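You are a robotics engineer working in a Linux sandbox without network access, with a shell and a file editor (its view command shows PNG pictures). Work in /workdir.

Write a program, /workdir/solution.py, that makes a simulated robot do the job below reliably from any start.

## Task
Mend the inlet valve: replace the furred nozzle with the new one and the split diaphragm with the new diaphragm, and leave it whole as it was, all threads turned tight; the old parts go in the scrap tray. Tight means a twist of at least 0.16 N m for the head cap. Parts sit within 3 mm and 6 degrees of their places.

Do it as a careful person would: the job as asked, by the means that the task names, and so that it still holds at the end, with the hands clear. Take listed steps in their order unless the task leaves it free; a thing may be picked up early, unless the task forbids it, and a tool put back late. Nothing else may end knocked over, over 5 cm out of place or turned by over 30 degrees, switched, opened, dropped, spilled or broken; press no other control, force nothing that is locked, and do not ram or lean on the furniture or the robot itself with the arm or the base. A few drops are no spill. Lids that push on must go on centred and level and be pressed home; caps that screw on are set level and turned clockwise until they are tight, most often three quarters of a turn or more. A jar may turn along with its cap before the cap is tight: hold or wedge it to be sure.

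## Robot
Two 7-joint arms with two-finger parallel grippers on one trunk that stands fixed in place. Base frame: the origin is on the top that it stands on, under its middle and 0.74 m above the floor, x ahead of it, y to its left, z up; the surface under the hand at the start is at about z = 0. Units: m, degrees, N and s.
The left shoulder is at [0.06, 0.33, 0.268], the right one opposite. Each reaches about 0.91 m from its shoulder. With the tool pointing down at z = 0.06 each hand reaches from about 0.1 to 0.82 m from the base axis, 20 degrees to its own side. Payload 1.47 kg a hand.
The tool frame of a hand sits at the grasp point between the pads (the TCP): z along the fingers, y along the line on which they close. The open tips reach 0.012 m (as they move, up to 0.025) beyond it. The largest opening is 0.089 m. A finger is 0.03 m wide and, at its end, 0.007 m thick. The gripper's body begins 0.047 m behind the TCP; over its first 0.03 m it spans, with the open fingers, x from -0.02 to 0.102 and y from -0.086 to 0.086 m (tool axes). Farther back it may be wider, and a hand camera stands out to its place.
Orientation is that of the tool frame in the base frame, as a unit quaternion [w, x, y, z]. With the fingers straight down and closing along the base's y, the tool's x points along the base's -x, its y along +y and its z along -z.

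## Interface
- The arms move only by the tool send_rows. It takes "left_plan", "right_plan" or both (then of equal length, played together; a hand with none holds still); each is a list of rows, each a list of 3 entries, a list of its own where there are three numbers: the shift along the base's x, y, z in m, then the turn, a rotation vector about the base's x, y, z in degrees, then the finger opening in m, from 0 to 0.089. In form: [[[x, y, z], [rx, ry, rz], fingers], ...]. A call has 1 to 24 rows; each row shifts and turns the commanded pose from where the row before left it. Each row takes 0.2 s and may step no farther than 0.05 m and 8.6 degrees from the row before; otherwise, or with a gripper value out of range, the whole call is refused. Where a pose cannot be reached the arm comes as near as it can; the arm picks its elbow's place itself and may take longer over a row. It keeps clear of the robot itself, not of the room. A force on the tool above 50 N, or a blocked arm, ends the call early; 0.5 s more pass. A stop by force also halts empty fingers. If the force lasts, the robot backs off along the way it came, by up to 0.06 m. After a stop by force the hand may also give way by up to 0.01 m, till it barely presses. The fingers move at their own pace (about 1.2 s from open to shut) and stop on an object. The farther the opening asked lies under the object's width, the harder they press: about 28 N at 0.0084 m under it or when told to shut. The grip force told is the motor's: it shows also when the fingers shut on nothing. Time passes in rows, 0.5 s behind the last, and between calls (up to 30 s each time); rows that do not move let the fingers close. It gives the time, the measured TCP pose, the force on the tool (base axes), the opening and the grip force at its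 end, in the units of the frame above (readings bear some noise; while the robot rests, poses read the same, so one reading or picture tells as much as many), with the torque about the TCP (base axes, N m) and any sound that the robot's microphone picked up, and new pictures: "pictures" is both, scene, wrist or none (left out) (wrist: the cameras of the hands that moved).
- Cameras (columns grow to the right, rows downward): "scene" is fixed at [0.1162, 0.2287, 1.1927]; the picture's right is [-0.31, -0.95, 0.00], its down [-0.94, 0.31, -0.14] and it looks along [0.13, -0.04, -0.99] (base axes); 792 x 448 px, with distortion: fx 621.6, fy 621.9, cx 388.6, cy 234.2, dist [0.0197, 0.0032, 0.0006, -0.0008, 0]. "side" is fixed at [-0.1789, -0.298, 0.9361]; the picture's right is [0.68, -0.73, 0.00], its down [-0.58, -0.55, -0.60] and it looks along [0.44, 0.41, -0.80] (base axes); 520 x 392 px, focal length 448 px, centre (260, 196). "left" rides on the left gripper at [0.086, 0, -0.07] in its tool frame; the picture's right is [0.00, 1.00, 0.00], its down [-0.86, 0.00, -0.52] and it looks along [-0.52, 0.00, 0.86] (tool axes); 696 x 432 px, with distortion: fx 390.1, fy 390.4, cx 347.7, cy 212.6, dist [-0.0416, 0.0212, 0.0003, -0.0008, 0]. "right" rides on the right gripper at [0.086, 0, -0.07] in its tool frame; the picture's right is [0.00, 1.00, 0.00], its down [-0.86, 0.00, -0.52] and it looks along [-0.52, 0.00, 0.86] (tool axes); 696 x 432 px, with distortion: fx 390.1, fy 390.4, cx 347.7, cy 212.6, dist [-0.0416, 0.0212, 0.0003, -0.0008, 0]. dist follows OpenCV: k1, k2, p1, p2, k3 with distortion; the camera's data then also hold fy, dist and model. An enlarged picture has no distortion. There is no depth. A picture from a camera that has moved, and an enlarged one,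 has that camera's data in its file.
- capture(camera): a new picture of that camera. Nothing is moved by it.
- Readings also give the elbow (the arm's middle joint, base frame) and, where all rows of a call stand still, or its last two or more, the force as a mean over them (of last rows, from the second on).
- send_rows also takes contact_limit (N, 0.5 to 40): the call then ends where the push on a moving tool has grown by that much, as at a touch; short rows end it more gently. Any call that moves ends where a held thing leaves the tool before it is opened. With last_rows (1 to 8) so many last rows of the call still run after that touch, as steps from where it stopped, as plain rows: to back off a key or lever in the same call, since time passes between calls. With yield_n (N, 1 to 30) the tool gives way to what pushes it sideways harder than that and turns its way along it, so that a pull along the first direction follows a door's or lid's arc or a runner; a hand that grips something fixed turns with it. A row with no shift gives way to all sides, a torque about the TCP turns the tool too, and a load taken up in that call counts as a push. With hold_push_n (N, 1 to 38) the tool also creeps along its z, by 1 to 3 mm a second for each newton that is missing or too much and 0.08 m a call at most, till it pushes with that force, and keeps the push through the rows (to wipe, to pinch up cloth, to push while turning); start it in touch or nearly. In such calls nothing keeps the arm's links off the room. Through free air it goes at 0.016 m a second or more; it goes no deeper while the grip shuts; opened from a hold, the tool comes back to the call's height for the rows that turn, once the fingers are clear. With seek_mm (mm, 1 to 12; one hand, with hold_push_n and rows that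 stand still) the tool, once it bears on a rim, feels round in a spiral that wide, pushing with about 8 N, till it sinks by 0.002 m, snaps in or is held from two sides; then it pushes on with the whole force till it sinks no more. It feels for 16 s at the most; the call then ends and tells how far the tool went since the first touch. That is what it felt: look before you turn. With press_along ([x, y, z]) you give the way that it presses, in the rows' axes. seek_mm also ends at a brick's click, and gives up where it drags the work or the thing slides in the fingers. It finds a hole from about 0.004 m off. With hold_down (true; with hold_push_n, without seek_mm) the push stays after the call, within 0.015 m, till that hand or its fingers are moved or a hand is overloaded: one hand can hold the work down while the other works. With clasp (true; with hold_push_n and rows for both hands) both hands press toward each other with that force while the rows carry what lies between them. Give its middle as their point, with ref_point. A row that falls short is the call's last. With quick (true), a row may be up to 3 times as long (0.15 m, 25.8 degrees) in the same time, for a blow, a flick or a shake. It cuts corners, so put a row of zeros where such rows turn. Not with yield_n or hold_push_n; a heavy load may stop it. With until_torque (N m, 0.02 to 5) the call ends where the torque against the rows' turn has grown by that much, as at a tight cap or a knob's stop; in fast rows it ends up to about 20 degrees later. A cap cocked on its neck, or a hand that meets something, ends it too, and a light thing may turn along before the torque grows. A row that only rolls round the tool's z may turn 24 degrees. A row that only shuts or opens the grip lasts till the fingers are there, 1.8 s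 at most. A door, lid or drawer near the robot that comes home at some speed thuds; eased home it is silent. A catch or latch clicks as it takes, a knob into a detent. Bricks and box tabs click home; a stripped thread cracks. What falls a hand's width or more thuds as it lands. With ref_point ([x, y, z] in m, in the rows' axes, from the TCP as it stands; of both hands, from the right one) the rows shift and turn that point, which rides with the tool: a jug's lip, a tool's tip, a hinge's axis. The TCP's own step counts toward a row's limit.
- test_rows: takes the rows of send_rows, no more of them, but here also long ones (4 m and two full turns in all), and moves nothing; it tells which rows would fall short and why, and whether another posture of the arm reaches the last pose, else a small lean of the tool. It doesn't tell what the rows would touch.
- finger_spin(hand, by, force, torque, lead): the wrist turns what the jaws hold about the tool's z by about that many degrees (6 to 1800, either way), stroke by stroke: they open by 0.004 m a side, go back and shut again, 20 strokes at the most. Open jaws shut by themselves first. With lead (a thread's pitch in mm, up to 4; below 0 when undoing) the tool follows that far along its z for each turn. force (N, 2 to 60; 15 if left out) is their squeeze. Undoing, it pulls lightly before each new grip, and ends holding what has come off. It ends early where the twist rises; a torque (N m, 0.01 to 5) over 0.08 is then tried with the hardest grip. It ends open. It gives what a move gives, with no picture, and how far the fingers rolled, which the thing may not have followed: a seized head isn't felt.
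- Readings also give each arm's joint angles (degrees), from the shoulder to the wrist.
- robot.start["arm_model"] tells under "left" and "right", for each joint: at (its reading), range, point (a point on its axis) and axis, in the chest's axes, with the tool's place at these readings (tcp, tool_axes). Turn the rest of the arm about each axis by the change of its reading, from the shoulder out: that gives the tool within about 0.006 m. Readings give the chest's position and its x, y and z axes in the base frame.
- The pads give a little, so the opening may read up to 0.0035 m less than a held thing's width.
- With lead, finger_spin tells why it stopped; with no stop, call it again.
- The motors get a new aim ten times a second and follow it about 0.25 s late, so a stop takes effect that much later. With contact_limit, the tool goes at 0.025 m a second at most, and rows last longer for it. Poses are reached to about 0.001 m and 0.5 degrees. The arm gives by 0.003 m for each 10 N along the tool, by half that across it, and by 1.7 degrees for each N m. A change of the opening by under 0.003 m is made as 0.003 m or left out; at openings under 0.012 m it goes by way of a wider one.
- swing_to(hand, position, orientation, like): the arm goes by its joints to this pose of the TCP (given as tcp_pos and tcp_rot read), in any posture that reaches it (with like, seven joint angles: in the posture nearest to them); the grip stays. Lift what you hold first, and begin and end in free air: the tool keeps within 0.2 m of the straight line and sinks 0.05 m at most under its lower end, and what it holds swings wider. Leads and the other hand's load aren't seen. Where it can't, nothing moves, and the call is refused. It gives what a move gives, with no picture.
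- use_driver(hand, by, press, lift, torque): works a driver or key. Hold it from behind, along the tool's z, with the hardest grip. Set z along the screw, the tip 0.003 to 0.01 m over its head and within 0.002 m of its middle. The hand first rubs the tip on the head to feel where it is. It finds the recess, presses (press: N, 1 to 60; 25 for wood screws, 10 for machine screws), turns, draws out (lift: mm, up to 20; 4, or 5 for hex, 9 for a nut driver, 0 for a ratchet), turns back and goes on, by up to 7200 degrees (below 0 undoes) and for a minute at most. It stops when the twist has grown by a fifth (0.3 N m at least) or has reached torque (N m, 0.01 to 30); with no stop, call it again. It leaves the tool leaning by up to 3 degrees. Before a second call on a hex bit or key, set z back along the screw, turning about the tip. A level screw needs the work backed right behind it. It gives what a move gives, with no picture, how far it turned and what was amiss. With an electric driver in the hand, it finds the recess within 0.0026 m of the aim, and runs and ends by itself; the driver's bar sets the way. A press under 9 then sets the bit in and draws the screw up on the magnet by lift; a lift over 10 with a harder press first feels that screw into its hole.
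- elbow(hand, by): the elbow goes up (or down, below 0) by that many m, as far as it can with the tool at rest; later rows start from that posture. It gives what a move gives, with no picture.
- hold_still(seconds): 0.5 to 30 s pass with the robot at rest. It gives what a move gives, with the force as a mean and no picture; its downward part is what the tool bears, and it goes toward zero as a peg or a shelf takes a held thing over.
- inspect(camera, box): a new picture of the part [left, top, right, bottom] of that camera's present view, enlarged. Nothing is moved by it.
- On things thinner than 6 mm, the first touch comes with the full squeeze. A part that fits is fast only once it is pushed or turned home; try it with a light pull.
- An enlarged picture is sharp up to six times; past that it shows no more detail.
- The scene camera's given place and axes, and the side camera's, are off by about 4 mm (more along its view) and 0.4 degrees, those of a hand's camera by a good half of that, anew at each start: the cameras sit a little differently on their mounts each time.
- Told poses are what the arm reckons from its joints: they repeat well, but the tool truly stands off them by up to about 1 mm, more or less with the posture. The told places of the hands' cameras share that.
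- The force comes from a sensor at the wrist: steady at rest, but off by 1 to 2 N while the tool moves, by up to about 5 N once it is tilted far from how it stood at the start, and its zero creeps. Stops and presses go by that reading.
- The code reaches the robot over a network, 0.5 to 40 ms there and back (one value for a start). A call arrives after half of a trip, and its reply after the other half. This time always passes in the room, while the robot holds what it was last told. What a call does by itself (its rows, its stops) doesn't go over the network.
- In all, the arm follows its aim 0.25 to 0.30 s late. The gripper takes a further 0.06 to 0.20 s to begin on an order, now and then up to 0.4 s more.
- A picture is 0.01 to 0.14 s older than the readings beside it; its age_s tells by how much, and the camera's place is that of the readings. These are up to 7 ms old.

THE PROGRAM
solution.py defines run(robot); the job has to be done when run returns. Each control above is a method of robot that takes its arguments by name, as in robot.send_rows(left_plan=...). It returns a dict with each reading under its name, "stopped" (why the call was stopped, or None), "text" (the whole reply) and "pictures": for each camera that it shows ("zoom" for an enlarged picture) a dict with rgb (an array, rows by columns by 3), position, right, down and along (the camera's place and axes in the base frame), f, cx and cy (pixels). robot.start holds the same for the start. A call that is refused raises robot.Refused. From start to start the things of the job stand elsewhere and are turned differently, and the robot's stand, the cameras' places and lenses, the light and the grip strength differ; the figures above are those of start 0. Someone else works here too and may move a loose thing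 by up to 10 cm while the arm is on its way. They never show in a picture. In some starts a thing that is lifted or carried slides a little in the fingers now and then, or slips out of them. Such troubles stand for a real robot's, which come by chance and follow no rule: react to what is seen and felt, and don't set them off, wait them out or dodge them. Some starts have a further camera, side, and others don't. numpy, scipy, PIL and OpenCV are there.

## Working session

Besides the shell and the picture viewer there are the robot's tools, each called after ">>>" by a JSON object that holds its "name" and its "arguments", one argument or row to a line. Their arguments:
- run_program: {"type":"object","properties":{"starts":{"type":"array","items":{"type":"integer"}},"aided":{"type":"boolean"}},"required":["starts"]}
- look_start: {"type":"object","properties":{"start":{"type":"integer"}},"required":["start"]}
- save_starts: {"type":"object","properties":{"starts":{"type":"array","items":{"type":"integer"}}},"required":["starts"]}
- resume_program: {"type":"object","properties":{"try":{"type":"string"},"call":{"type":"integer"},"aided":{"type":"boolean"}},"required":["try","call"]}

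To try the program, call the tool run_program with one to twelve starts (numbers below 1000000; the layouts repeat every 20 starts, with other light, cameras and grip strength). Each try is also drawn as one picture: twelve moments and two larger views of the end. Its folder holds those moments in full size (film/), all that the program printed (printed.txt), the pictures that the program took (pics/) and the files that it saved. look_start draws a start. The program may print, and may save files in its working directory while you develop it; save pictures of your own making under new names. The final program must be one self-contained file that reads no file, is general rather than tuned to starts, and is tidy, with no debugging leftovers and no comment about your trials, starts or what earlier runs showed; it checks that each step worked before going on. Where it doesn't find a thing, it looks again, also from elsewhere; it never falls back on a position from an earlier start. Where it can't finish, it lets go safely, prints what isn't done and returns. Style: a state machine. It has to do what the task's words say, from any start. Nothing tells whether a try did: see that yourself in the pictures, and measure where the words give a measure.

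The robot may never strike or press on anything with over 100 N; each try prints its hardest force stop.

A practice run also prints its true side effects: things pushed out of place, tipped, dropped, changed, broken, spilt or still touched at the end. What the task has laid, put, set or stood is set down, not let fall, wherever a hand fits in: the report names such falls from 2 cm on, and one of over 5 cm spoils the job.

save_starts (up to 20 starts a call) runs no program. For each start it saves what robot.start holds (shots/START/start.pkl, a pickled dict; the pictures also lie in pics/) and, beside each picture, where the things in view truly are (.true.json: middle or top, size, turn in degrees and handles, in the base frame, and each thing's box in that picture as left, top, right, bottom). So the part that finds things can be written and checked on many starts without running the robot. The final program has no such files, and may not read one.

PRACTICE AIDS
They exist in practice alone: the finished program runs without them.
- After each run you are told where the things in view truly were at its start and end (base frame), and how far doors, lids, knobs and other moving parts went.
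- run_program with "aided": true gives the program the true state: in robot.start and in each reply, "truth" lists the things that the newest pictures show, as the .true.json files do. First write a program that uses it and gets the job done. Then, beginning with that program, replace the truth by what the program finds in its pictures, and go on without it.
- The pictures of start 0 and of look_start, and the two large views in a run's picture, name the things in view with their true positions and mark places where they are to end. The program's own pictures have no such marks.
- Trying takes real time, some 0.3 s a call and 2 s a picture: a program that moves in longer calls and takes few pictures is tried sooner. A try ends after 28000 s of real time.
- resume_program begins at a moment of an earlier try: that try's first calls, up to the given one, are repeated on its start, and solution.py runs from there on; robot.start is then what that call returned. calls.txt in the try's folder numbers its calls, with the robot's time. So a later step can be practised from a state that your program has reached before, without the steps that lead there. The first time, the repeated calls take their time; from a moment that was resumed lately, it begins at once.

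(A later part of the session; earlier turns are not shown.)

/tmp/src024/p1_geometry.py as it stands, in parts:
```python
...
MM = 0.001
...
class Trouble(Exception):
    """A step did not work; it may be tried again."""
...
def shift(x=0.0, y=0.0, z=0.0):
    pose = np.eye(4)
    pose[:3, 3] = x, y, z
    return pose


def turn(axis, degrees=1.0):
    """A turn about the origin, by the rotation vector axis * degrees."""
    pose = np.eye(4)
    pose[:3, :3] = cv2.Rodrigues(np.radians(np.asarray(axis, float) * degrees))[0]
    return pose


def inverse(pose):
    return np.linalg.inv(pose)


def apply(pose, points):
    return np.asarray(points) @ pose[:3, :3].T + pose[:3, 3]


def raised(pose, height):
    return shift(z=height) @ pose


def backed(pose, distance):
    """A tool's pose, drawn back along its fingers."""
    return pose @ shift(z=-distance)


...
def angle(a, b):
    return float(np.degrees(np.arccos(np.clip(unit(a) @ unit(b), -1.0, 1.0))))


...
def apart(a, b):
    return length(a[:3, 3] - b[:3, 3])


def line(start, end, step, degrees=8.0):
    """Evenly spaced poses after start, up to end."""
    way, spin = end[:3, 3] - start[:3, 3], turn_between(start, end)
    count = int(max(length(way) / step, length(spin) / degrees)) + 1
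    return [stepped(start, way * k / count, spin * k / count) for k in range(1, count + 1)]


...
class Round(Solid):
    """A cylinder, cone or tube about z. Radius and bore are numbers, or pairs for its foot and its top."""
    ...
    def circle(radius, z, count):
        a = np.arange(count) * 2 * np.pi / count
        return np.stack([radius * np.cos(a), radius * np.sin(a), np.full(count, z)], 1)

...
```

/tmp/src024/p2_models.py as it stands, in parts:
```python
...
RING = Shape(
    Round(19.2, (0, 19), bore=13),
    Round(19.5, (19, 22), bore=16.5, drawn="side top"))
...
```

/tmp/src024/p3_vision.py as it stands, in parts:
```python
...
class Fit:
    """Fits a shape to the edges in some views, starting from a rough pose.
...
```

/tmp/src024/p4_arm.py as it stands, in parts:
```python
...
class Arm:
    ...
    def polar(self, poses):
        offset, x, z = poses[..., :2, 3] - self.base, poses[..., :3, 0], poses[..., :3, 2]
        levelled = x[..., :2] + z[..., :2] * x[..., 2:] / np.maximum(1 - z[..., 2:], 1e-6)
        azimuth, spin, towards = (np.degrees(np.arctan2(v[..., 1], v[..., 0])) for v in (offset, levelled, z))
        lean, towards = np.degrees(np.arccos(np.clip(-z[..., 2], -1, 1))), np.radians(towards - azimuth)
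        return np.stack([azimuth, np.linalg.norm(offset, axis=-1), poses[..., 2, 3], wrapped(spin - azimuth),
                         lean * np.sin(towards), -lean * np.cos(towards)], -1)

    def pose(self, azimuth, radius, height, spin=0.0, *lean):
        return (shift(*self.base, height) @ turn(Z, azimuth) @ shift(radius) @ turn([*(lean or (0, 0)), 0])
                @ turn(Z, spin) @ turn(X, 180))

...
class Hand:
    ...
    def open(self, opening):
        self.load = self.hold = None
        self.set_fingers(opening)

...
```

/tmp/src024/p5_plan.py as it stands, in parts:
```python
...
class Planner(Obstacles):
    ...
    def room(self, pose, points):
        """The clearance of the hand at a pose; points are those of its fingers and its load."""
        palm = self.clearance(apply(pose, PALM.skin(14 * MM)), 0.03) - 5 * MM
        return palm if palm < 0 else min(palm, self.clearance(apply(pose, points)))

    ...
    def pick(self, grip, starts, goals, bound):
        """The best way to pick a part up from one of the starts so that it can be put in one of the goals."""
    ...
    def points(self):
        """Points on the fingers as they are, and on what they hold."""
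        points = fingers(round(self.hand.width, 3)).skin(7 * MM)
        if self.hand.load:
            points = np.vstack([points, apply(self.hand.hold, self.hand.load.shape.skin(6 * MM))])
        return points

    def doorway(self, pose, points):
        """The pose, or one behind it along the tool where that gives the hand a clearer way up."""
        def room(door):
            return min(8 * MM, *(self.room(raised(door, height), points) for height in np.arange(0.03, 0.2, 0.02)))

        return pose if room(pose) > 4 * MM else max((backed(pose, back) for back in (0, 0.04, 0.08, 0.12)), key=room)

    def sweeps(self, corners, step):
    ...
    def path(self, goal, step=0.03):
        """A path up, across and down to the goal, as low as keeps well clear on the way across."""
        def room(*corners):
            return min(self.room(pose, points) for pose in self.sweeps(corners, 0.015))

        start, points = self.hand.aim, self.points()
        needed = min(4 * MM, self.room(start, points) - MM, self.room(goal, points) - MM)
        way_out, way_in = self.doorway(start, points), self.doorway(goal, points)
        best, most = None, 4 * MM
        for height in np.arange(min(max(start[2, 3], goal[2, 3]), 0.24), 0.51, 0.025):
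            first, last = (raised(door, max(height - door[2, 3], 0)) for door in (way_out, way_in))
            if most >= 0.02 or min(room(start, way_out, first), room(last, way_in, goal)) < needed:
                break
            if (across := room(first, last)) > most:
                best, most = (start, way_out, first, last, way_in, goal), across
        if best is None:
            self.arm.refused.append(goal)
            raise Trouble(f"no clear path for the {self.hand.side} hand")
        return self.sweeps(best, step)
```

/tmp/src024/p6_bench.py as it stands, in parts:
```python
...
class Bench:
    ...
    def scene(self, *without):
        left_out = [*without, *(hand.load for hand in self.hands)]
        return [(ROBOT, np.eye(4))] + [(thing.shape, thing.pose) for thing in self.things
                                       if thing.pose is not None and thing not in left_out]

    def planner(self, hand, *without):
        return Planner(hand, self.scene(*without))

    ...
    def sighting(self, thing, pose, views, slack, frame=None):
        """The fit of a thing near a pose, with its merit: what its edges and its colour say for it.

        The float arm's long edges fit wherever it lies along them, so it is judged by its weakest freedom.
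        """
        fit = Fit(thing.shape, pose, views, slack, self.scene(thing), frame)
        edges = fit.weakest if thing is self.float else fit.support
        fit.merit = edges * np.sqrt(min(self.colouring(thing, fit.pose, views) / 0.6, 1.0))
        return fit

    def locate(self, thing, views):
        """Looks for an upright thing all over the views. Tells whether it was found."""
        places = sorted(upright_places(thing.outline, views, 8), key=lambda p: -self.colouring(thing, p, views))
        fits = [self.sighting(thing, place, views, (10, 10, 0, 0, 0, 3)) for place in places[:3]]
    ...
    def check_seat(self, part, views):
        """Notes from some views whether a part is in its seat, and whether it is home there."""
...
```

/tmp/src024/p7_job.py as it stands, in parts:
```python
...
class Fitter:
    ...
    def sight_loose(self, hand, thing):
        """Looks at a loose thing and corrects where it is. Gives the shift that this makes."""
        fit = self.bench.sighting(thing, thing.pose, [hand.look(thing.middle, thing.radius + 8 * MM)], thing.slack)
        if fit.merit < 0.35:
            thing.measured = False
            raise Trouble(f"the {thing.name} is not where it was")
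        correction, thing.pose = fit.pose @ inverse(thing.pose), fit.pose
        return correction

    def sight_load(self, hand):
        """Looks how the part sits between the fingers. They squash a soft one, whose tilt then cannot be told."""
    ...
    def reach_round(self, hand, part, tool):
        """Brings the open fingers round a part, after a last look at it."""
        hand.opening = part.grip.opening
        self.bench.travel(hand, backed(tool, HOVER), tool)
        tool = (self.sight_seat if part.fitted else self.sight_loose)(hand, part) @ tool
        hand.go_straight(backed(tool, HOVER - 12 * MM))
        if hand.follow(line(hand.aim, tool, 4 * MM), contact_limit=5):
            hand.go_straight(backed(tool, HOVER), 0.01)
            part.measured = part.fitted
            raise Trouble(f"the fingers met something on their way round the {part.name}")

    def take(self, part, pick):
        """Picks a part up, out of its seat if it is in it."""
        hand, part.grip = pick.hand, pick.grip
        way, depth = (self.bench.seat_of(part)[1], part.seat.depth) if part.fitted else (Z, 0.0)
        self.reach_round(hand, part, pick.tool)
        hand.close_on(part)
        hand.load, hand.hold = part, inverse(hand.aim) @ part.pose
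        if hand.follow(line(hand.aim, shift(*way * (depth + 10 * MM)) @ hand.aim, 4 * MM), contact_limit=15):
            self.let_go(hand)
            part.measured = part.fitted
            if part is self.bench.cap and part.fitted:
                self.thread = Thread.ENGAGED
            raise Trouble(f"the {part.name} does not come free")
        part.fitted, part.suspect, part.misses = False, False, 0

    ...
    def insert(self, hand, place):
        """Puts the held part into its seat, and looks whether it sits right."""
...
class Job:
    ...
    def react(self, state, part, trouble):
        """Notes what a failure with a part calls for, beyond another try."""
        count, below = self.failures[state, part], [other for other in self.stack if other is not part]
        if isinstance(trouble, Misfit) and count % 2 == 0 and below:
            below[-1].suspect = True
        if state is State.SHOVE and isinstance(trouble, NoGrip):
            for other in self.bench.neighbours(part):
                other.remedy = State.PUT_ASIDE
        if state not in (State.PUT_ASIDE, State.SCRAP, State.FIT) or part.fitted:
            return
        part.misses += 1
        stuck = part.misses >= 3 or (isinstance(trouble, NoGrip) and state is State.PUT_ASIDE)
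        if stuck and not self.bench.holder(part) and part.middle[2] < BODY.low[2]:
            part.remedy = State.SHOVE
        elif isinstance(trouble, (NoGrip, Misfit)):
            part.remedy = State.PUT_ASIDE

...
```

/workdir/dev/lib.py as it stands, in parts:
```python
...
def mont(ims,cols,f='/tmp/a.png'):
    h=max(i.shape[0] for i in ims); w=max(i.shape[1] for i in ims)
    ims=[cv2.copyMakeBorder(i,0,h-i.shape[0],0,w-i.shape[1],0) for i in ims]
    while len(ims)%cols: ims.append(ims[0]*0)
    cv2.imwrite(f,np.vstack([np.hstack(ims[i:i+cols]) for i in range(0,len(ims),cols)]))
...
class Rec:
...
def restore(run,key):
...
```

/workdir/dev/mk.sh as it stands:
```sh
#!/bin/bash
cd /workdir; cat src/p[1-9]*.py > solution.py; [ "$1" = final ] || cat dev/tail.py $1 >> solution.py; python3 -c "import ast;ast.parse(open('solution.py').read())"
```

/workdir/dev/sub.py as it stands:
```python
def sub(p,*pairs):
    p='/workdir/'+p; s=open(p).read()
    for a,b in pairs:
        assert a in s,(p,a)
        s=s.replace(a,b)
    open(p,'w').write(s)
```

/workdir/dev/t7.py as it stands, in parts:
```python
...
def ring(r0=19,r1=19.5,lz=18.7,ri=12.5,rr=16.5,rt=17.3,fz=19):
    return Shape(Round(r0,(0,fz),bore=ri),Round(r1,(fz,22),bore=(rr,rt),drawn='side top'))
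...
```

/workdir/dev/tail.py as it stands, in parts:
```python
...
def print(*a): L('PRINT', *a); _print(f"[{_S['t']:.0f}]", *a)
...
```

```bash
cd /workdir; python3 - <<'E'
import sys; sys.path.insert(0,'dev')
from sub import sub
sub('src/p7_job.py',("""        hand, part.grip = pick.hand, pick.grip
""","""        hand, part.grip, part.pose = pick.hand, pick.grip, pick.start
"""))
E
cat > dev/t41.py <<'E'
exec(open('/workdir/dev/lib.py').read())
job=restore('024_start72','FIT head cap'); b=job.bench
h=b.hands[0]; h.width=h.opening
print(h.aim, h.width, h.arm.polar(h.aim))
pl=b.planner(h); pts=pl.points()
for t in b.things: print(t.name, None if t.pose is None else t.middle*1000)
print('room',pl.room(h.aim,pts))
door=pl.doorway(h.aim,pts); print(apart(door,h.aim))
for z in np.arange(0,.3,.02): print(round(z,2), round(pl.room(raised(door,z),pts)*1000,1),end=' | ')
print()
for g in (h.home,):
    try: print(len(pl.path(g)))
    except Trouble as e: print(e)
E
python3 dev/t41.py; dev/lg.sh 024_start72 "787.1 c447 154s choose" 30 220; grep -n "PRINT" runs/024_start72/log.txt | tail -20 | cut -c1-150
```

```text
[[ 0.38  0.86 -0.34  0.58]
 [ 0.78 -0.5  -0.38 -0.15]
 [-0.5  -0.12 -0.86  0.08]
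 [ 0.    0.    0.    1.  ]] 0.059966281604826525 [ 19.29   0.55   0.08  42.62 -14.79  26.91]
valve [ 330.34 -108.36   92.  ]
scrap tray [ 244.79 -323.8    15.  ]
spares block [304.5  162.55   9.  ]
leaflet [604.52 178.77 131.86]
wall [822.   0. 500.]
furred nozzle [ 239.79 -285.96   17.5 ]
new nozzle [330.24 -24.37 126.5 ]
seat ring [330.24 -24.37 133.  ]
split diaphragm [ 271.56 -351.1    10.5 ]
new diaphragm [330.24 -24.37 147.5 ]
head cap [ 557.92 -177.36   25.5 ]
float arm [ 412.76 -163.43   32.54]
pivot pin [477.11 -48.86   6.4 ]
room 0.00035851796082825814
0.0
0.0 0.4 | 0.02 -2.2 | 0.04 -2.8 | 0.06 -0.4 | 0.08 6.2 | 0.1 12.9 | 0.12 19.2 | 0.14 25.0 | 0.16 25.0 | 0.18 25.0 | 0.2 25.0 | 0.22 25.0 | 0.24 25.0 | 0.26 25.0 | 0.28 25.0 | 
no clear path for the right hand
30: 157.4 c81    35s  PRINT Could not put the float arm aside: the float arm slipped out of the fingers.
62: 401.7 c238   55s  PRINT Could not put the seat ring aside: the seat ring slipped out of the fingers.
74: 455.0 c265   66s  PRINT Could not put the furred nozzle in the scrap tray: the furred nozzle slipped out of the fingers.
115: 611.6 c358   89s  PRINT Could not fit the head cap: the head cap slipped out of the fingers.
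131: 735.5 c428  130s  PRINT Could not fit the head cap: no grip suits the head cap as it is.
147: 787.1 c447  154s  PRINT Could not fit the head cap: no clear path for the right hand.
151: 787.1 c447  159s  PRINT Could not fit the head cap: no clear path for the right hand.
155: 787.1 c447  163s  PRINT Could not fit the head cap: no clear path for the right hand.
160: 818.5 c448  182s  PRINT Could not shove the head cap into the open: no clear path for the right hand.
164: 818.5 c448  190s  PRINT Could not fit the head cap: no clear path for the right hand.
168: 818.5 c448  198s  PRINT Could not fit the head cap: no clear path for the right hand.
172: 818.5 c448  208s  PRINT Could not fit the head cap: no clear path for the right hand.
177: 849.4 c449  221s  PRINT Could not shove the head cap into the open: no clear path for the right hand.
178: 849.4 c449  221s  PRINT Not done: fit the head cap; fit the float arm; fit the pivot pin; tighten the head cap.
```

```bash
cd /workdir; python3 - <<'E'
import sys; sys.path.insert(0,'dev')
from sub import sub
sub('src/p5_plan.py',('''        """The pose, or one behind it along the tool where that gives the hand a clearer way up."""
        def room(door):
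            return min(8 * MM, *(self.room(raised(door, height), points) for height in np.arange(0.03, 0.2, 0.02)))

        return pose if room(pose) > 4 * MM else max((backed(pose, back) for back in (0, 0.04, 0.08, 0.12)), key=room)
''','''        """The pose, or one behind or beside it where that gives the hand a clearer way up."""
        def room(door):
            return min(8 * MM, *(self.room(raised(door, height), points) for height in np.arange(0.03, 0.2, 0.02)))

        if room(pose) > 4 * MM:
            return pose
        needed = min(4 * MM, self.room(pose, points) - MM)
        doors = [*(backed(pose, back) for back in (0, 0.04, 0.08, 0.12)),
                 *(shift(*point) @ pose for point in Round.circle(0.03, 0.015, 8))]
        return max((door for door in doors if all(self.room(on, points) > needed for on in line(pose, door, 0.01))),
                   key=room)
'''),
('''            if most >= 0.02 or min(room(start, way_out, first), room(last, way_in, goal)) < needed:
''','''            if most >= 0.02 or room(last, way_in, goal) < needed or (best and room(start, way_out, first) < needed):
'''))
E
grep -n "def line" -A8 src/p1_geometry.py; grep -n "def circle" -A5 src/p1_geometry.py; python3 dev/t41.py | tail -4; grep -n -B12 "no clear path" runs/024_start75/log.txt | cut -c1-200
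```

```text
121:def line(start, end, step, degrees=8.0):
122-    """Evenly spaced poses after start, up to end."""
123-    way, spin = end[:3, 3] - start[:3, 3], turn_between(start, end)
124-    count = int(max(length(way) / step, length(spin) / degrees)) + 1
125-    return [stepped(start, way * k / count, spin * k / count) for k in range(1, count + 1)]
126-
127-
128-# --------------------------------------------------------------------------------------------- solids
129-
212:    def circle(radius, z, count):
213-        a = np.arange(count) * 2 * np.pi / count
214-        return np.stack([radius * np.cos(a), radius * np.sin(a), np.full(count, z)], 1)
215-
216-    def hull(self):
217-        return np.vstack([self.circle(r, s * self.half[2], 20) for r, s in zip(self.radius, (-1, 1))])
room 0.00035851796082825814
0.03354101966249685
0.0 18.0 | 0.02 19.2 | 0.04 23.3 | 0.06 25.0 | 0.08 25.0 | 0.1 25.0 | 0.12 25.0 | 0.14 25.0 | 0.16 25.0 | 0.18 25.0 | 0.2 25.0 | 0.22 25.0 | 0.24 25.0 | 0.26 25.0 | 0.28 25.0 | 
31
133- 645.7 c373  138s  place right p=[329.7  24.6 152.4] az,spin,lean=[53.  7. -0. -0.] tilt 0
134- 648.6 c375  138s  DROP seat ring at [430.7 -77.9 216.2] row 11/17
135- 649.6 c376  138s  SOUND heard thud
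136- 652.3 c378  138s  last fit #134 sup 0.86 share 1.00 merit 0.86 moved [0.1 0.2 0.  0.  0.  0. ]
137- 652.3 c378  138s  PRINT Could not fit the seat ring: the seat ring slipped out of the fingers.
138- 652.3 c378  138s  == FIND seat ring
139- 657.9 c382  138s  examine seat ring [ 96.5 599.   11. ]
140- 672.0 c391  152s  examined seat ring False #135..  [24 fits, best 0.16] err [-81.6 185.7 205. ] tilt 0/180 yaw -15.0|-23/151.0 (old 5)
141- 672.0 c391  152s  examine seat ring [ 26.  598.4  11. ]
142- 694.1 c399  164s  examined seat ring False #159..  [24 fits, best 0.00] err [-81.6 185.7 205. ] tilt 0/180 yaw -15.0|-23/151.0 (old 13)
143- 694.1 c399  164s  examine seat ring [-48.9 152.   11. ]
144- 715.0 c404  165s  last fit #182 sup 0.07 share 1.00 merit 0.00 moved [ -8.3 -48.5   0.    0.    0.   21.4]
145: 715.0 c404  165s  PRINT Could not find the seat ring: no clear path for the left hand.
```

```bash
cd /workdir; cat src/p3_vision.py
```

```text
# --------------------------------------------------------------------------------------------- vision

# Limits of redness, blueness and lightness. The first two are log ratios to green, less those of the table.
COLOURS = {
    "table": ((-0.045, 0.045), (-0.08, 0.06), (3.5, 9.0)),
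    "wood": ((0.01, 0.12), (-0.25, -0.03), (3.5, 9.0)),
    "brown": ((0.06, 0.5), (-0.13, 0.1), (2.8, 5.1)),
    "red": ((0.3, 9.0), (-0.3, 0.4), (0.0, 9.0)),
    "orange": ((0.25, 9.0), (-9.0, -0.08), (0.0, 9.0)),
    "blue": ((-9.0, -0.22), (0.28, 9.0), (0.0, 9.0)),
    "pale": ((-0.08, -0.022), (-0.02, 0.125), (4.0, 9.0)),
    "grey": ((-0.07, 0.2), (0.03, 0.135), (3.4, 5.0)),
    "white": ((-0.085, -0.015), (0.04, 0.17), (4.3, 9.0)),
    "black": ((-0.2, 0.03), (0.08, 0.4), (0.0, 4.5))}
FAINT_EDGE = 0.012


def sample(image, pixels):
    """The image's values at an array of pixels with two or three dimensions."""
    grid = np.asarray(pixels, np.float32)
    if grid.ndim == 2:
        return sample(image, grid[:, None])[:, 0]
    return cv2.remap(image, grid, None, cv2.INTER_LINEAR)


def tones(rgb):
    """Redness, blueness and lightness of each pixel."""
    level = np.log(cv2.blur(rgb.astype(np.float32), (3, 3)) + 8)
    return np.dstack([level[..., 0] - level[..., 1], level[..., 2] - level[..., 1], level.mean(2)])


def edge_map(rgb):
    """Thin edges: for each pixel its strength, 0 to 1, times the cosine and sine of twice its direction."""
    level = cv2.GaussianBlur(np.log(rgb.astype(np.float32) + 30), (0, 0), 1.1)
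    dx, dy = cv2.Sobel(level, -1, 1, 0, scale=1 / 8), cv2.Sobel(level, -1, 0, 1, scale=1 / 8)
    double = np.dstack([(dx * dx - dy * dy).mean(2), (2 * dx * dy).mean(2)])
    power = np.hypot(double[..., 0], double[..., 1])
    across = np.arctan2(double[..., 1], double[..., 0]) / 2
    step = np.dstack([np.cos(across), np.sin(across)])
    grid = np.dstack(np.meshgrid(np.arange(rgb.shape[1]), np.arange(rgb.shape[0])))
    ridge = (power >= sample(power, grid + step)) & (power > sample(power, grid - step))
    return double * (ridge / (power + FAINT_EDGE ** 2))[..., None]


def doubled(normals):
    return np.column_stack([2 * normals[:, 0] ** 2 - 1, 2 * normals[:, 0] * normals[:, 1]])


class View:
    """A picture and the pose of its camera. screen is what of the robot stands in the way, and tint is the
    redness and blueness of the table in this camera."""

    def __init__(self, picture, pose=None, screen=(), tint=(0.0, 0.0)):
        self.rgb, self.screen, self.tint = picture["rgb"], list(screen), tint
        told = np.column_stack([picture[key] for key in ("right", "down", "along", "position")])
        self.pose = np.vstack([told, [0, 0, 0, 1]]) if pose is None else pose
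        self.eye = self.pose[:3, 3]
        self.focal = np.array([picture["f"], picture.get("fy", picture["f"])], float)
        self.centre = np.array([picture["cx"], picture["cy"]], float)
        self.dist = np.array(picture.get("dist", np.zeros(5)), float)
        self.size = np.array(self.rgb.shape[1::-1])

    def project(self, points):
        local = apply(inverse(self.pose), points)
        x, y = (local[..., k] / np.maximum(local[..., 2], MM) for k in (0, 1))
        k1, k2, p1, p2, k3 = self.dist
        r2 = np.minimum(x * x + y * y, 1.5)
        scale = 1 + r2 * (k1 + r2 * (k2 + r2 * k3)) + np.clip(2 * p1 * y + 2 * p2 * x, -0.1, 0.1)
        return np.stack([x * scale + p2 * r2, y * scale + p1 * r2], -1) * self.focal + self.centre

    def on_level(self, pixels, height):
        """Where the rays through the pixels meet the level plane at that height."""
        lens = np.array([[self.focal[0], 0, self.centre[0]], [0, self.focal[1], self.centre[1]], Z])
        flat = cv2.undistortPoints(np.asarray(pixels, float).reshape(-1, 1, 2), lens, self.dist)[:, 0]
        rays = np.column_stack([flat, np.ones(len(flat))]) @ self.pose[:3, :3].T
        return self.eye + rays * ((height - self.eye[2]) / np.minimum(rays[:, 2:], -0.02))

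    def scale(self, point):
        """Pixels to the metre at a point."""
        return self.focal[0] / max((point - self.eye) @ self.pose[:3, 2], 0.03)

    def frames(self, points):
        pixels = self.project(points)
        return ((pixels > 3) & (pixels < self.size - 4)).all(-1)

    def shows(self, points, scene=()):
        seen = self.frames(points)
        seen[seen] = ~hidden(points[seen], self.eye, self.screen + list(scene))
        return seen

    @cached_property
    def edges(self):
        return edge_map(self.rgb)

    @cached_property
    def tones(self):
        return tones(self.rgb)

    @cached_property
    def unscreened(self):
        return ~self.silhouette(self.screen, grow=4)

    def coloured(self, colour):
        low, high = np.array(COLOURS[colour]).T + (*self.tint, 0.0)
        return cv2.inRange(self.tones, low, high) > 0

    def silhouette(self, scene, grow=0, above=-np.inf):
        """A mask of the scene, or of those of its solids that rise above a height."""
        mask = np.zeros(self.size[::-1], np.uint8)
        for shape, pose in scene:
            for hull in shape.hulls:
                points = apply(pose, hull)
                points = points[(points - self.eye) @ self.pose[:3, 2] > 5 * MM]
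                if len(points) > 2 and points[:, 2].max() > above:
                    pixels = np.clip(self.project(points), -8000, 8000).round().astype(np.int32)
                    cv2.fillConvexPoly(mask, cv2.convexHull(pixels), 1)
        return (cv2.dilate(mask, np.ones((2 * grow + 1,) * 2, np.uint8)) if grow else mask) > 0

    def filling(self, shape, pose, colour, scene=()):
        """The part of the shape's visible surface that has the colour, or None where too little shows."""
        points = apply(pose, shape.skin(length(shape.size) / 25))
        points = points[self.shows(points, [(shape, pose), *scene])]
        if len(points) < 12:
            return None
        return float(sample(self.coloured(colour).astype(np.float32), self.project(points)).mean())

    def blobs(self, colour, masked):
        """The pixels of each patch of that colour. A dark colour is also told from shadows by darker limits."""
        coloured = self.coloured(colour) & self.unscreened & ~masked
        lightest, blobs = COLOURS[colour][2][1], []
        for limit in lightest - np.arange(0.0, 1.0, 0.3 if lightest < 5 else 1.0):
            mask = (coloured & (self.tones[..., 2] < limit)).astype(np.uint8)
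            for operation in (cv2.MORPH_OPEN, cv2.MORPH_CLOSE):
                mask = cv2.morphologyEx(mask, operation, np.ones((3, 3), np.uint8))
            labels = ndimage.label(mask)[0]
            blobs += [np.column_stack(cells[::-1]) for cells in ndimage.value_indices(labels, ignore_value=0).values()]
        return blobs


class Trace:
    """The visible edges of a shape in one view, and how they move there along six freedoms."""

    def __init__(self, view, shape, pose, scene, freedoms):
        self.view = view
        middle = apply(pose, shape.middle)
        self.window = max(1.0, 0.15 * MM * view.scale(middle))
        step = max(4 / view.scale(middle), length(shape.size) / 90)
        points, tangents = shape.edges(apply(inverse(pose), view.eye), step)
        points, tangents = apply(pose, points), tangents @ pose[:3, :3].T
        own = ~hidden(points, view.eye, [(shape, pose)])
        seen = own & view.shows(points, scene)
        self.count, self.share = int(seen.sum()), seen.sum() / max(own.sum(), 1)
        points, tangents = points[seen], tangents[seen]
        self.pixels = view.project(points)
        along = unit(view.project(points + 0.1 * MM * tangents) - self.pixels)
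        self.normals = np.column_stack([-along[:, 1], along[:, 0]])
        self.double = doubled(self.normals)
        self.motion = np.stack([(view.project(apply(freedoms(0.01 * step), points)) - self.pixels) * 100
                                for step in np.eye(6)], -1)
        self.slope = np.einsum("ni,nik->nk", self.normals, self.motion)

    def agreement(self, edges, pixels):
        """How strong an edge of the right direction lies at each of an (edge point, place) array of pixels."""
        found = sample(edges, pixels)
        along = np.einsum("nmi,ni->nm", found, self.double)
        return np.maximum(2 * along - np.hypot(found[..., 0], found[..., 1]), 0.0)

    def profile(self, reach):
        offsets = np.arange(-np.ceil(reach), np.ceil(reach) + 1)
        pixels = self.pixels[:, None] + offsets[:, None] * self.normals[:, None]
        return offsets, self.agreement(self.view.edges, pixels)


class Fit:
    """Fits a shape to the edges in some views, starting from a rough pose.

    slack is how far that pose may be off: three shifts in mm and three turns in degrees, along the axes
    of the given frame. Afterwards pose is the result, share the part of the shape's edges that could be
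    seen, support the part of those that the pictures show, and weakest the same for the least borne-out freedom.
    """

    def __init__(self, shape, pose, views, slack, scene=(), frame=None):
        self.shape, self.views, self.scene = shape, views, list(scene)
        self.pose, self.slack, self.offset = pose, np.array(slack, float), np.zeros(6)
        self.axes = np.eye(3) if frame is None else frame[:3, :3]
        self.share = self.support = self.weakest = 0.0
        window = self.search()
        for window in (window, window / 2, 1.0):
            self.refine(window)
        self.judge()

    def freedoms(self, step):
        middle, step = apply(self.pose, self.shape.middle), step * self.slack
        return shift(*(middle + self.axes @ step[:3] * MM)) @ turn(self.axes @ step[3:]) @ shift(*-middle)

    def traces(self):
        traces = [Trace(view, self.shape, self.pose, self.scene, self.freedoms) for view in self.views]
        return [trace for trace in traces if trace.count >= 8]

    def move(self, step):
        self.pose = self.freedoms(step) @ self.pose
        self.offset = self.offset + step

    def search(self):
        """Tries a grid of poses on blurred edges and takes the best. Gives the grid's step in pixels."""
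        traces = self.traces()
        if not traces:
            return 1.0
        slope = np.vstack([trace.slope for trace in traces])
        directions = np.linalg.svd(slope, full_matrices=False)[2]
        travel = 0.7 * np.percentile(np.abs(slope @ directions.T), 97, axis=0)
        step = 1.5
        while np.prod(2 * np.round(travel / step) + 1) > 2500:
            step *= 1.15
        ticks = [np.arange(-n, n + 1) * step / max(t, step) for t, n in zip(travel, np.round(travel / step))]
        grid = np.stack(np.meshgrid(*ticks), -1).reshape(-1, 6) @ directions
        score = np.zeros(len(grid))
        for trace in traces:
            blurred = cv2.GaussianBlur(trace.view.edges, (0, 0), step)
            pixels = trace.pixels[:, None] + np.einsum("nik,mk->nmi", trace.motion, grid)
            score += np.minimum(trace.agreement(blurred, pixels), 0.4 / step).sum(0)
        self.move(grid[np.argmax(score * np.exp(-0.06 * (grid ** 2).sum(1)))])
        return 1.5 * step

    def refine(self, widest):
        """Least squares, each edge point drawn to the edges in a window that narrows."""
        traces = self.traces()
        profiles = [trace.profile(3 * max(widest, trace.window) + 2) for trace in traces]
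        step = np.zeros(6)
        for narrowing in np.geomspace(1.0, 0.5, 8):
            matrix, pull = 4 * np.eye(6), -4 * self.offset
            for trace, (offsets, strength) in zip(traces, profiles):
                window = max(widest * narrowing, trace.window)
                near = strength * np.exp(-0.5 * ((offsets - (trace.slope @ step)[:, None]) / window) ** 2)
                mass = near.sum(1) + 1e-9
                weight = mass / (mass + 0.3) * min(1.0, 120 / trace.count) / window ** 2
                matrix += trace.slope.T @ (trace.slope * weight[:, None])
                pull += trace.slope.T @ (weight * (near @ offsets) / mass)
            step = np.linalg.solve(matrix, pull)
        self.move(step)

    def judge(self):
        traces = self.traces()
        if traces:
            found = np.concatenate([trace.profile(1.5 * trace.window)[1].sum(1) > 0.3 for trace in traces])
            weights = np.linalg.svd(np.vstack([trace.slope for trace in traces])[:, self.slack > 0], False)[0][found]
            self.support, self.weakest = float(found.mean()), float(np.linalg.eigvalsh(weights.T @ weights)[0])
            self.share = float(max(trace.share for trace in traces))


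CELL = 3 * MM
PLAN = np.dstack(np.meshgrid(np.arange(-0.05, 0.85, CELL), np.arange(-0.7, 0.75, CELL)))


def cells(points):
    """The column and row on the plan of each point."""
    return ((points[..., :2] - PLAN[0, 0]) / CELL).round().astype(np.int32)


def on_plan(view, image, height):
    """An image from a view redrawn on the table's plan, as if all that it shows lay at that height."""
    return sample(image, view.project(np.dstack([PLAN, np.full(PLAN.shape[:2], height)])))


def upright_places(outline, views, count):
    """The likeliest poses on the table for a thing with this outline, a solid whose top is looked for."""
    height = outline.frame[2, 3] + outline.half[2]
    edges, cover = 0.0, 0.0
    for view in views:
        known = cv2.erode(on_plan(view, view.unscreened.astype(np.float32), height), np.ones((5, 5))) > 0.99
        edges = edges + edge_map(on_plan(view, view.rgb, height)) * known[..., None]
        cover = cover + known
    edges = cv2.GaussianBlur((edges / np.sqrt(np.maximum(cover, 1))[..., None]).astype(np.float32), (0, 0), 1.2)
    points, tangents = Shape(outline).edges(outline.frame[:3, 3] + Z, CELL)
    top = (points[:, 2] > height - 0.5 * MM) & (np.abs(tangents[:, 2]) < 0.5)
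    points, tangents = points[top] - outline.frame[:3, 3], tangents[top]
    reach = int(length(outline.half) / CELL) + 2
    yaws = [0.0] if isinstance(outline, Round) else np.arange(0, 180, np.degrees(2.5 / reach))
    best, best_yaw = np.zeros(PLAN.shape[:2], np.float32), np.zeros(PLAN.shape[:2])
    for yaw in yaws:
        spin = turn(Z, yaw)
        columns, rows = (apply(spin, points)[:, :2] / CELL + reach).round().astype(int).T
        kernel = np.zeros((2 * reach + 1, 2 * reach + 1, 2), np.float32)
        kernel[rows, columns] = -doubled(apply(spin, tangents))
        score = sum(cv2.filter2D(edges[..., k], -1, kernel[..., k], borderType=cv2.BORDER_CONSTANT) for k in (0, 1))
        best_yaw[score > best] = yaw
        best = np.maximum(best, score)
    places = []
    for _ in range(count):
        cell = np.unravel_index(np.argmax(best), best.shape)
        best[np.linalg.norm(PLAN - PLAN[cell], axis=2) < 0.02] = 0
        places += [shift(*PLAN[cell]) @ turn(Z, best_yaw[cell] + flip) @ shift(*-outline.frame[:2, 3])
                   for flip in ((0,) if len(yaws) == 1 else (0, 180))]
    return places
```

```bash
cd /workdir; grep -n "seat ring" runs/024_start76/log.txt | cut -c1-230 | sed -n 1,60p; grep -h "seat ring" runs/02[234]*/log.txt | grep -E "sight_loose|seated" | grep -oE "(sight_loose|seated) seat ring [A-Za-z]* *#[0-9]+ sup [0-9.]+|tilt [0-9]+/[0-9]+" | paste - - | awk '{print $1, $(NF-2), $NF}' | sort | uniq -c | sort -k2,2 -k4,4 -k3,3 | awk '{printf "%s:%s:%s×%s  ", substr($2,1,3),$3,$4,$1}'
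```

```text
50: 358.4 c217   52s  == PUT_ASIDE seat ring
51: 358.4 c217   54s    choose seat ring right p=[280.1  25.4 152.4] az,spin,lean=[58.  2. -0.  0.] hold [-0.   0.  19.4] pitch 0 w39 cost 0.9
52: 367.3 c221   55s    sight_seat seat ring #65 sup 0.81 share 0.93 merit -1.00 moved [-0.8 -0.1  0.   0.   0.   0. ] valve err [-0.7  0.3] yaw -0.09
53: 372.3 c224   55s    closed seat ring w=38.8 F=[ 0.8 -0.6  0.6]
55: 375.2 c227   55s  DROP seat ring at [278.9  25.4 186.1] row 1/23
58: 379.4 c230   55s  PRINT Could not put the seat ring aside: the seat ring slipped out of the fingers.
59: 379.4 c230   55s  == FIND seat ring
60: 382.1 c234   55s  seated seat ring False   #66 sup 0.21 merit 0.04 host 0.86/0.58 off [-0.4  2.7] [0.5 2.1] err [-124.2   64.4  122. ] tilt 0/180 yaw -0.1|0/-161.0 (old 1)
61: 382.1 c234   55s  examine seat ring [323.3   2.1 186. ]
62: 389.1 c242   66s  examined seat ring False #68.. 90:0.12 90:0.26 90:0.19 90:0.16 90:0.24 179:0.12 7:0.09 [31 fits, best 0.37] err [-80.7  39.1 175. ] tilt 0/180 yaw -7.2|123/-161.0 (old 1)
63: 404.0 c246   66s  examine seat ring [403.9 -37.5  11. ]
64: 416.0 c255   74s  examined seat ring True #99.. 152:0.49 28:0.46 28:0.46 154:0.52 163:0.55 0:0.61 179:0.51 93:0.06 90:0.22 79:0.07 83:0.07 [13 fits, best 0.61] err [-0.1  0.7  0. ] tilt 0/180 yaw -0.0|75/-161.0
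85: 489.8 c298   80s  == FIT seat ring
86: 489.8 c298   83s    choose seat ring left p=[403.9 -36.3  30.4] az,spin,lean=[-47.   2.  -0.  -0.] hold [ 0.  -0.  19.4] pitch 0 w39 cost 0.0
87: 497.1 c302   83s    sight_loose seat ring #122 sup 0.58 share 1.00 merit 0.53 moved [-0.5 -0.8  0.   0.   0.   0. ] err [-0.6 -0.1  0. ] tilt 0/180 yaw 0.0|75/-161.0
88: 502.3 c305   83s    closed seat ring w=38.4 F=[ 0.3 -0.3 -0.3]
90: 508.0 c310   83s  sight_seat seat ring #123 sup 0.79 share 0.84 merit -1.00 moved [-0.4  0.5  0.   0.   0.   0. ] valve err [-0.3 -0.3] yaw -0.09
91: 508.0 c311   84s  sight_load seat ring #124 sup 0.50 share 1.00 merit -1.00 moved [-0.  -0.  -2.1  0.  -2.7  0. ] err [-0.5 -0.3  2.1] tilt 3/180 yaw -15.1|-62/-176.0 | CHANGED from err [-0.5 -0.4 -0. ] tilt 0/180 yaw -15.1|14
93: 519.6 c317   84s  seated seat ring True   #125 sup 0.61 merit 0.61 host 0.69/0.69 off [ 0.7 -0.3] [ 0.2 -0.2] err [-0.1 -0.5 -1. ] tilt 0/177 yaw -0.1|0/-176.0 (old 4)
sea:0.26:0/0×1  sea:0.84:0/0×1  sea:0.85:0/0×1  sea:0.88:0/0×1  sea:0.89:0/0×1  sea:0.90:0/0×4  sea:0.91:0/0×5  sea:0.92:0/0×4  sea:0.93:0/0×2  sea:0.94:0/0×1  sea:0.95:0/0×1  sea:0.61:0/177×1  sea:0.21:0/180×1  sig:0.81:0/0×2  sig:0.84:0/0×2  sig:0.85:0/0×5  sig:0.86:0/0×6  sig:0.87:0/0×8  sig:0.88:0/0×7  sig:0.89:0/0×5  sig:0.90:0/0×1  sig:0.91:0/0×1  sig:0.96:0/0×2  sig:0.58:0/180×1  sig:0.87:180/180×1  sig:0.83:90/90×1  
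```

```bash
cd /workdir; cat > dev/t42.py <<'E'
exec(open('/workdir/dev/lib.py').read())
R=Rec('024_start76')
ims=[]
for k in (99,110,111,122,125):
    r=R[k]; print(k,r['support'],r.get('merit'),angle(r['pose'][:3,2],Z),r['slack'])
for k in (111,122,125):
    r=R[k]; ims+=[cv2.resize(v.rgb[:,:,::-1],None,fx=.6,fy=.6) for v in r['views']]
for k in range(99,112):
    r=R[k]; print(k,round(r['support'],2),round(r.get('merit',0),2),round(angle(r['pose'][:3,2],Z)),r['slack'], (apply(r['pose'],r['shape'].middle)*1000))
mont(ims,2)
E
python3 dev/t42.py
```

```text
99 0.6104725415070242 0.5629420733431274 152.24342769860644 (3, 3, 3, 10, 10, 0)
110 0.2947494033412888 0.2860308617015735 79.45925904485097 (3, 3, 3, 10, 10, 0)
111 0.3053152039555006 0.3005894870736085 82.9392453760839 (3, 3, 3, 10, 10, 0)
122 0.5751533742331288 0.5334219208867618 0.0 (4, 4, 0, 0, 0, 3)
125 0.6089494163424124 0.6089494163424124 0.0 (4, 4, 0, 0, 0, 3)
99 0.61 0.56 152 (3, 3, 3, 10, 10, 0) [404.75 -36.4   16.47]
100 0.53 0.52 28 (3, 3, 3, 10, 10, 0) [404.46 -36.46  16.53]
101 0.54 0.53 28 (3, 3, 3, 10, 10, 0) [404.48 -36.45  16.53]
102 0.6 0.6 154 (3, 3, 3, 10, 10, 0) [405.11 -36.72  15.04]
103 0.64 0.61 163 (3, 3, 3, 10, 10, 0) [402.1  -35.13  15.46]
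104 0.61 0.61 0 (3, 3, 3, 10, 10, 0) [403.86 -36.3   10.63]
105 0.61 0.61 0 (3, 3, 3, 0, 0, 3) [403.88 -36.37  10.39]
106 0.64 0.58 179 (3, 3, 3, 10, 10, 0) [401.74 -33.95  16.93]
107 0.27 0.25 93 (3, 3, 3, 10, 10, 0) [404.05 -32.82  14.25]
108 0.24 0.24 91 (3, 3, 3, 10, 10, 0) [404.09 -33.76  16.05]
109 0.24 0.24 90 (3, 3, 3, 0, 0, 3) [404.09 -33.53  16.34]
110 0.29 0.29 79 (3, 3, 3, 10, 10, 0) [402.78 -33.46  14.43]
111 0.31 0.3 83 (3, 3, 3, 10, 10, 0) [404.31 -35.    13.06]
```

View /tmp/a.png

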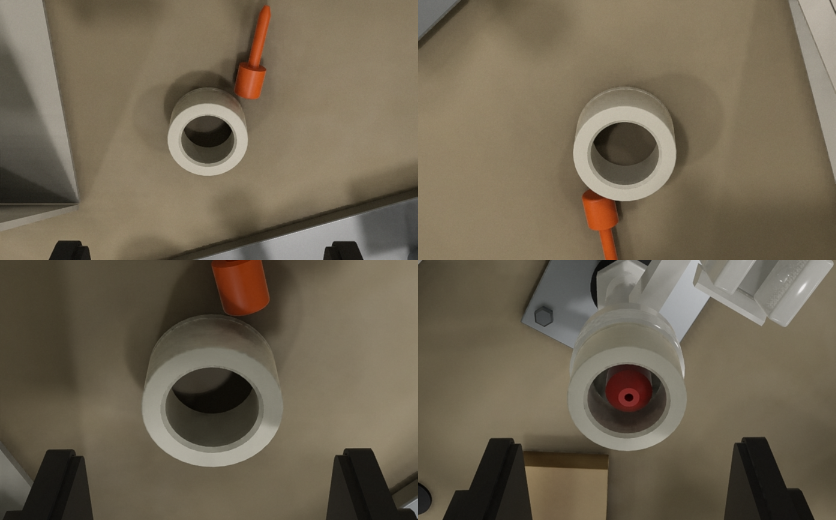

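```bash
cd /workdir; cat > dev/t43.py <<'E'
exec(open('/workdir/dev/lib.py').read())
OVER=shift(z=22*MM)@turn(X,180)
out=[]
for d in sorted(glob.glob('/workdir/runs/02[0-4]_*')):
    if not os.path.exists(d+'/fits.pkl'): continue
    try: R=Rec(d)
    except Exception as e: print(d,e); continue
    for k,f in enumerate(R.f):
        if f.get('name')=='seat ring' and abs(f['pose'][2,2])>.9 and f['support']>.45:
            t=f['truth'].get('seat ring')
            try: r=R[k]
            except KeyError: continue
            o=Fit(RING,r['pose']@OVER,r['views'],r['slack'],r['scene'],r['frame'])
            up,fl=(r['support'],o.support) if r['pose'][2,2]>0 else (o.support,r['support'])
            out.append((t and t['tilt'],len(r['views']),'seat' if r['pose'][2,3]>.1 else 'tab',round(fl/max(up,.01),2),round(up,2),round(fl,2),d[-12:],k))
import collections
G=collections.defaultdict(list)
for o in out: G[(None if o[0] is None else round(o[0]/90)*90),o[1],o[2]].append(o[3:])
for k,v in G.items():
    v.sort(); print(k,len(v),v[:2],'...',v[-4:])
E
time python3 dev/t43.py
```

```text
(180, 2, 'tab') 36 [(0.84, 0.61, 0.51, '/020_start64', 68), (1.03, 0.62, 0.64, '/024_start76', 106)] ... [(1.55, 0.46, 0.72, '/024_start76', 88), (1.56, 0.46, 0.71, '/024_start76', 87), (1.67, 0.55, 0.92, '/020_start64', 69), (2.02, 0.46, 0.93, '/020_start64', 65)]
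(180, 1, 'tab') 4 [(1.41, 0.62, 0.87, '/024_start75', 227), (1.45, 0.55, 0.8, '/020_start61', 72)] ... [(1.41, 0.62, 0.87, '/024_start75', 227), (1.45, 0.55, 0.8, '/020_start61', 72), (1.52, 0.54, 0.83, '/020_start64', 74), (1.53, 0.58, 0.88, '/024_start76', 122)]
(0, 1, 'seat') 34 [(0.64, 0.82, 0.52, '/020_start70', 88), (0.74, 0.85, 0.62, '/023_start69', 117)] ... [(0.9, 0.91, 0.82, '/024_start72', 114), (0.9, 0.92, 0.83, '/020_start66', 74), (0.9, 0.93, 0.83, '/023_start71', 120), (0.91, 0.91, 0.83, '/024_start73', 115)]
(0, 1, 'tab') 57 [(0.81, 0.87, 0.7, '/024_start74', 98), (0.81, 0.96, 0.78, '/023_start60', 113)] ... [(0.96, 0.83, 0.79, '/020_start66', 71), (0.99, 0.85, 0.84, '/023_start66', 89), (1.02, 0.81, 0.82, '/023_start66', 258), (1.02, 0.85, 0.86, '/023_start66', 206)]
(0, 2, 'tab') 98 [(0.67, 0.89, 0.59, '/020_start66', 56), (0.67, 0.89, 0.6, '/020_start66', 52)] ... [(1.0, 0.92, 0.91, '/024_start78', 87), (1.0, 0.92, 0.92, '/024_start78', 86), (1.43, 0.6, 0.85, '/020_start66', 54), (1.93, 0.47, 0.9, '/023_start66', 235)]
(0, 2, 'seat') 2 [(0.78, 0.82, 0.64, '/020_start68', 114), (1.08, 0.76, 0.82, '/020_start68', 113)] ... [(0.78, 0.82, 0.64, '/020_start68', 114), (1.08, 0.76, 0.82, '/020_start68', 113)]
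(180, 1, 'seat') 1 [(1.44, 0.61, 0.88, '/024_start76', 125)] ... [(1.44, 0.61, 0.88, '/024_start76', 125)]
real	2m17.680s
user	1m58.581s
sys	0m3.076s
```

```bash
cd /workdir; python3 - <<'E'
import sys; sys.path.insert(0,'dev')
from sub import sub
sub('src/p6_bench.py',('''        The float arm's long edges fit wherever it lies along them, so it is judged by its weakest freedom.
        """
        fit = Fit(thing.shape, pose, views, slack, self.scene(thing), frame)
''','''        The float arm's long edges fit wherever it lies along them, so it is judged by its weakest freedom.
        Only a step in its rim tells the ring's top from its foot; it is upside down if that is clearly missing.
        """
        fit = Fit(thing.shape, pose, views, slack, self.scene(thing), frame)
        if thing is self.ring and abs(fit.pose[2, 2]) > 0.9:
            other = Fit(RING, fit.pose @ shift(z=RING.size[2]) @ turn(X, 180), views, slack, fit.scene, frame)
            upside_down, upright = sorted((fit, other), key=lambda each: each.pose[2, 2])
            upside_down.support *= 0.8
            fit = max(upright, upside_down, key=lambda each: each.support)
'''))
sub('src/p7_job.py',('''        correction, thing.pose = fit.pose @ inverse(thing.pose), fit.pose
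''','''        correction, thing.pose = fit.pose @ inverse(thing.pose), fit.pose
        if correction[2, 2] < 0:
            raise Trouble(f"the {thing.name} is the other way up")
'''),
('''            part.measured = part.fitted
            raise Trouble(f"the fingers met something''','''            part.measured, part.pose = part.fitted, raised(part.pose, 1.5 * MM * part.suspect)
            raise Trouble(f"the fingers met something'''),
('''            below[-1].suspect = True
''','''            below[-min(count // 2, len(below))].suspect = True
'''))
E
cat > dev/t44.py <<'E'
exec(open('/workdir/dev/lib.py').read())
job=restore('024_start76','FIT seat ring'); b=job.bench
R=Rec('024_start76')
for k in (104,106,122,125):
    r=R[k]; f=b.sighting(b.ring,r['start'],r['views'],r['slack'],r['frame']); print(k,f.merit,angle(f.pose[:3,2],Z),apply(f.pose,RING.middle)*1000)
b.check_seat(b.ring,R[125]['views']); print(b.ring.fitted,b.ring.measured,b.ring.suspect)
E
python3 dev/t44.py; cat dev/t38.py
```

```text
104 0.6580008034443152 179.53184834479032 [403.96 -36.4    9.86]
106 0.62119503945885 0.43540413775566894 [403.86 -36.32  10.68]
122 0.6195795721161288 180.0 [403.35 -37.05  11.  ]
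125 0.6965092402464066 180.0 [280.    24.44 133.  ]
False False False
exec(open('/workdir/dev/lib.py').read())
# replay recorded examinations with the present code
for run in sys.argv[1:]:
  for run in sorted(glob.glob(f'/workdir/runs/{run}*')):
    if not os.path.exists(run+'/fits.pkl'): continue
    R=Rec(run); S=pickle.load(open(run+'/snaps.pkl','rb')); keys=sorted(k for k in S if isinstance(k,int)); seen=set()
    for k,f in enumerate(R.f):
        if len(f['views'])!=2 or f['n'] in seen or 'name' not in f: continue
        seen.add(f['n']); job=restore(os.path.basename(run),max(x for x in keys if x<f['n'])); b=job.bench
        p=next(q for q in b.parts if q.name==f['name']); p.measured=False; r=R[k]; vs=list(r['views'])
        b.view_of=lambda *a: vs.pop(0)
        about=apply(f['start'],p.patch.middle); about[2]=p.patch.size.min()/2
        M=[]; m0=b.measure; b.measure=lambda *a: (M.append(m0(*a)),M[-1])[1]
        t0=time.time(); ok=b.examine(p,about); t=f['truth'].get(p.name)
        e=(p.middle-t['centre'])*1000 if ok and t else np.zeros(3)
        d=length(about-t['centre'])*1000 if t else -1
        tl=angle(p.pose[:3,2],Z) if ok else 0
        flag='' if ok and length(e)<2 and abs(tl-t.get('tilt',0))<2.5 else '!!'
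        best=max(M,key=lambda x:x.merit,default=None)
        if best and ok and length(e)>8: mont(show(dict(r,pose=best.pose)),2,f'/tmp/fp_{run[-2:]}_{k}.png')
        print(flag,run[-11:],k,p.name,ok,e.round(1),f"{tl:.1f}/{t and t.get('tilt')} d={d:.0f}",best and f"m={best.merit:.2f} {'still' if min(abs(tl-x) for x in p.kind.rests)<1e-3 else 'FREE'}",f'{time.time()-t0:.0f}s',flush=True)
```

```bash
cd /workdir; dev/mk.sh dev/inj2.py; rm -rf /tmp/src025; cp -r src /tmp/src025; awk 'length>120' src/*.py | wc -l; df -h /workdir | tail -1
```

```text
0
/dev/vda        252G  4.5G   77G   6% /
```

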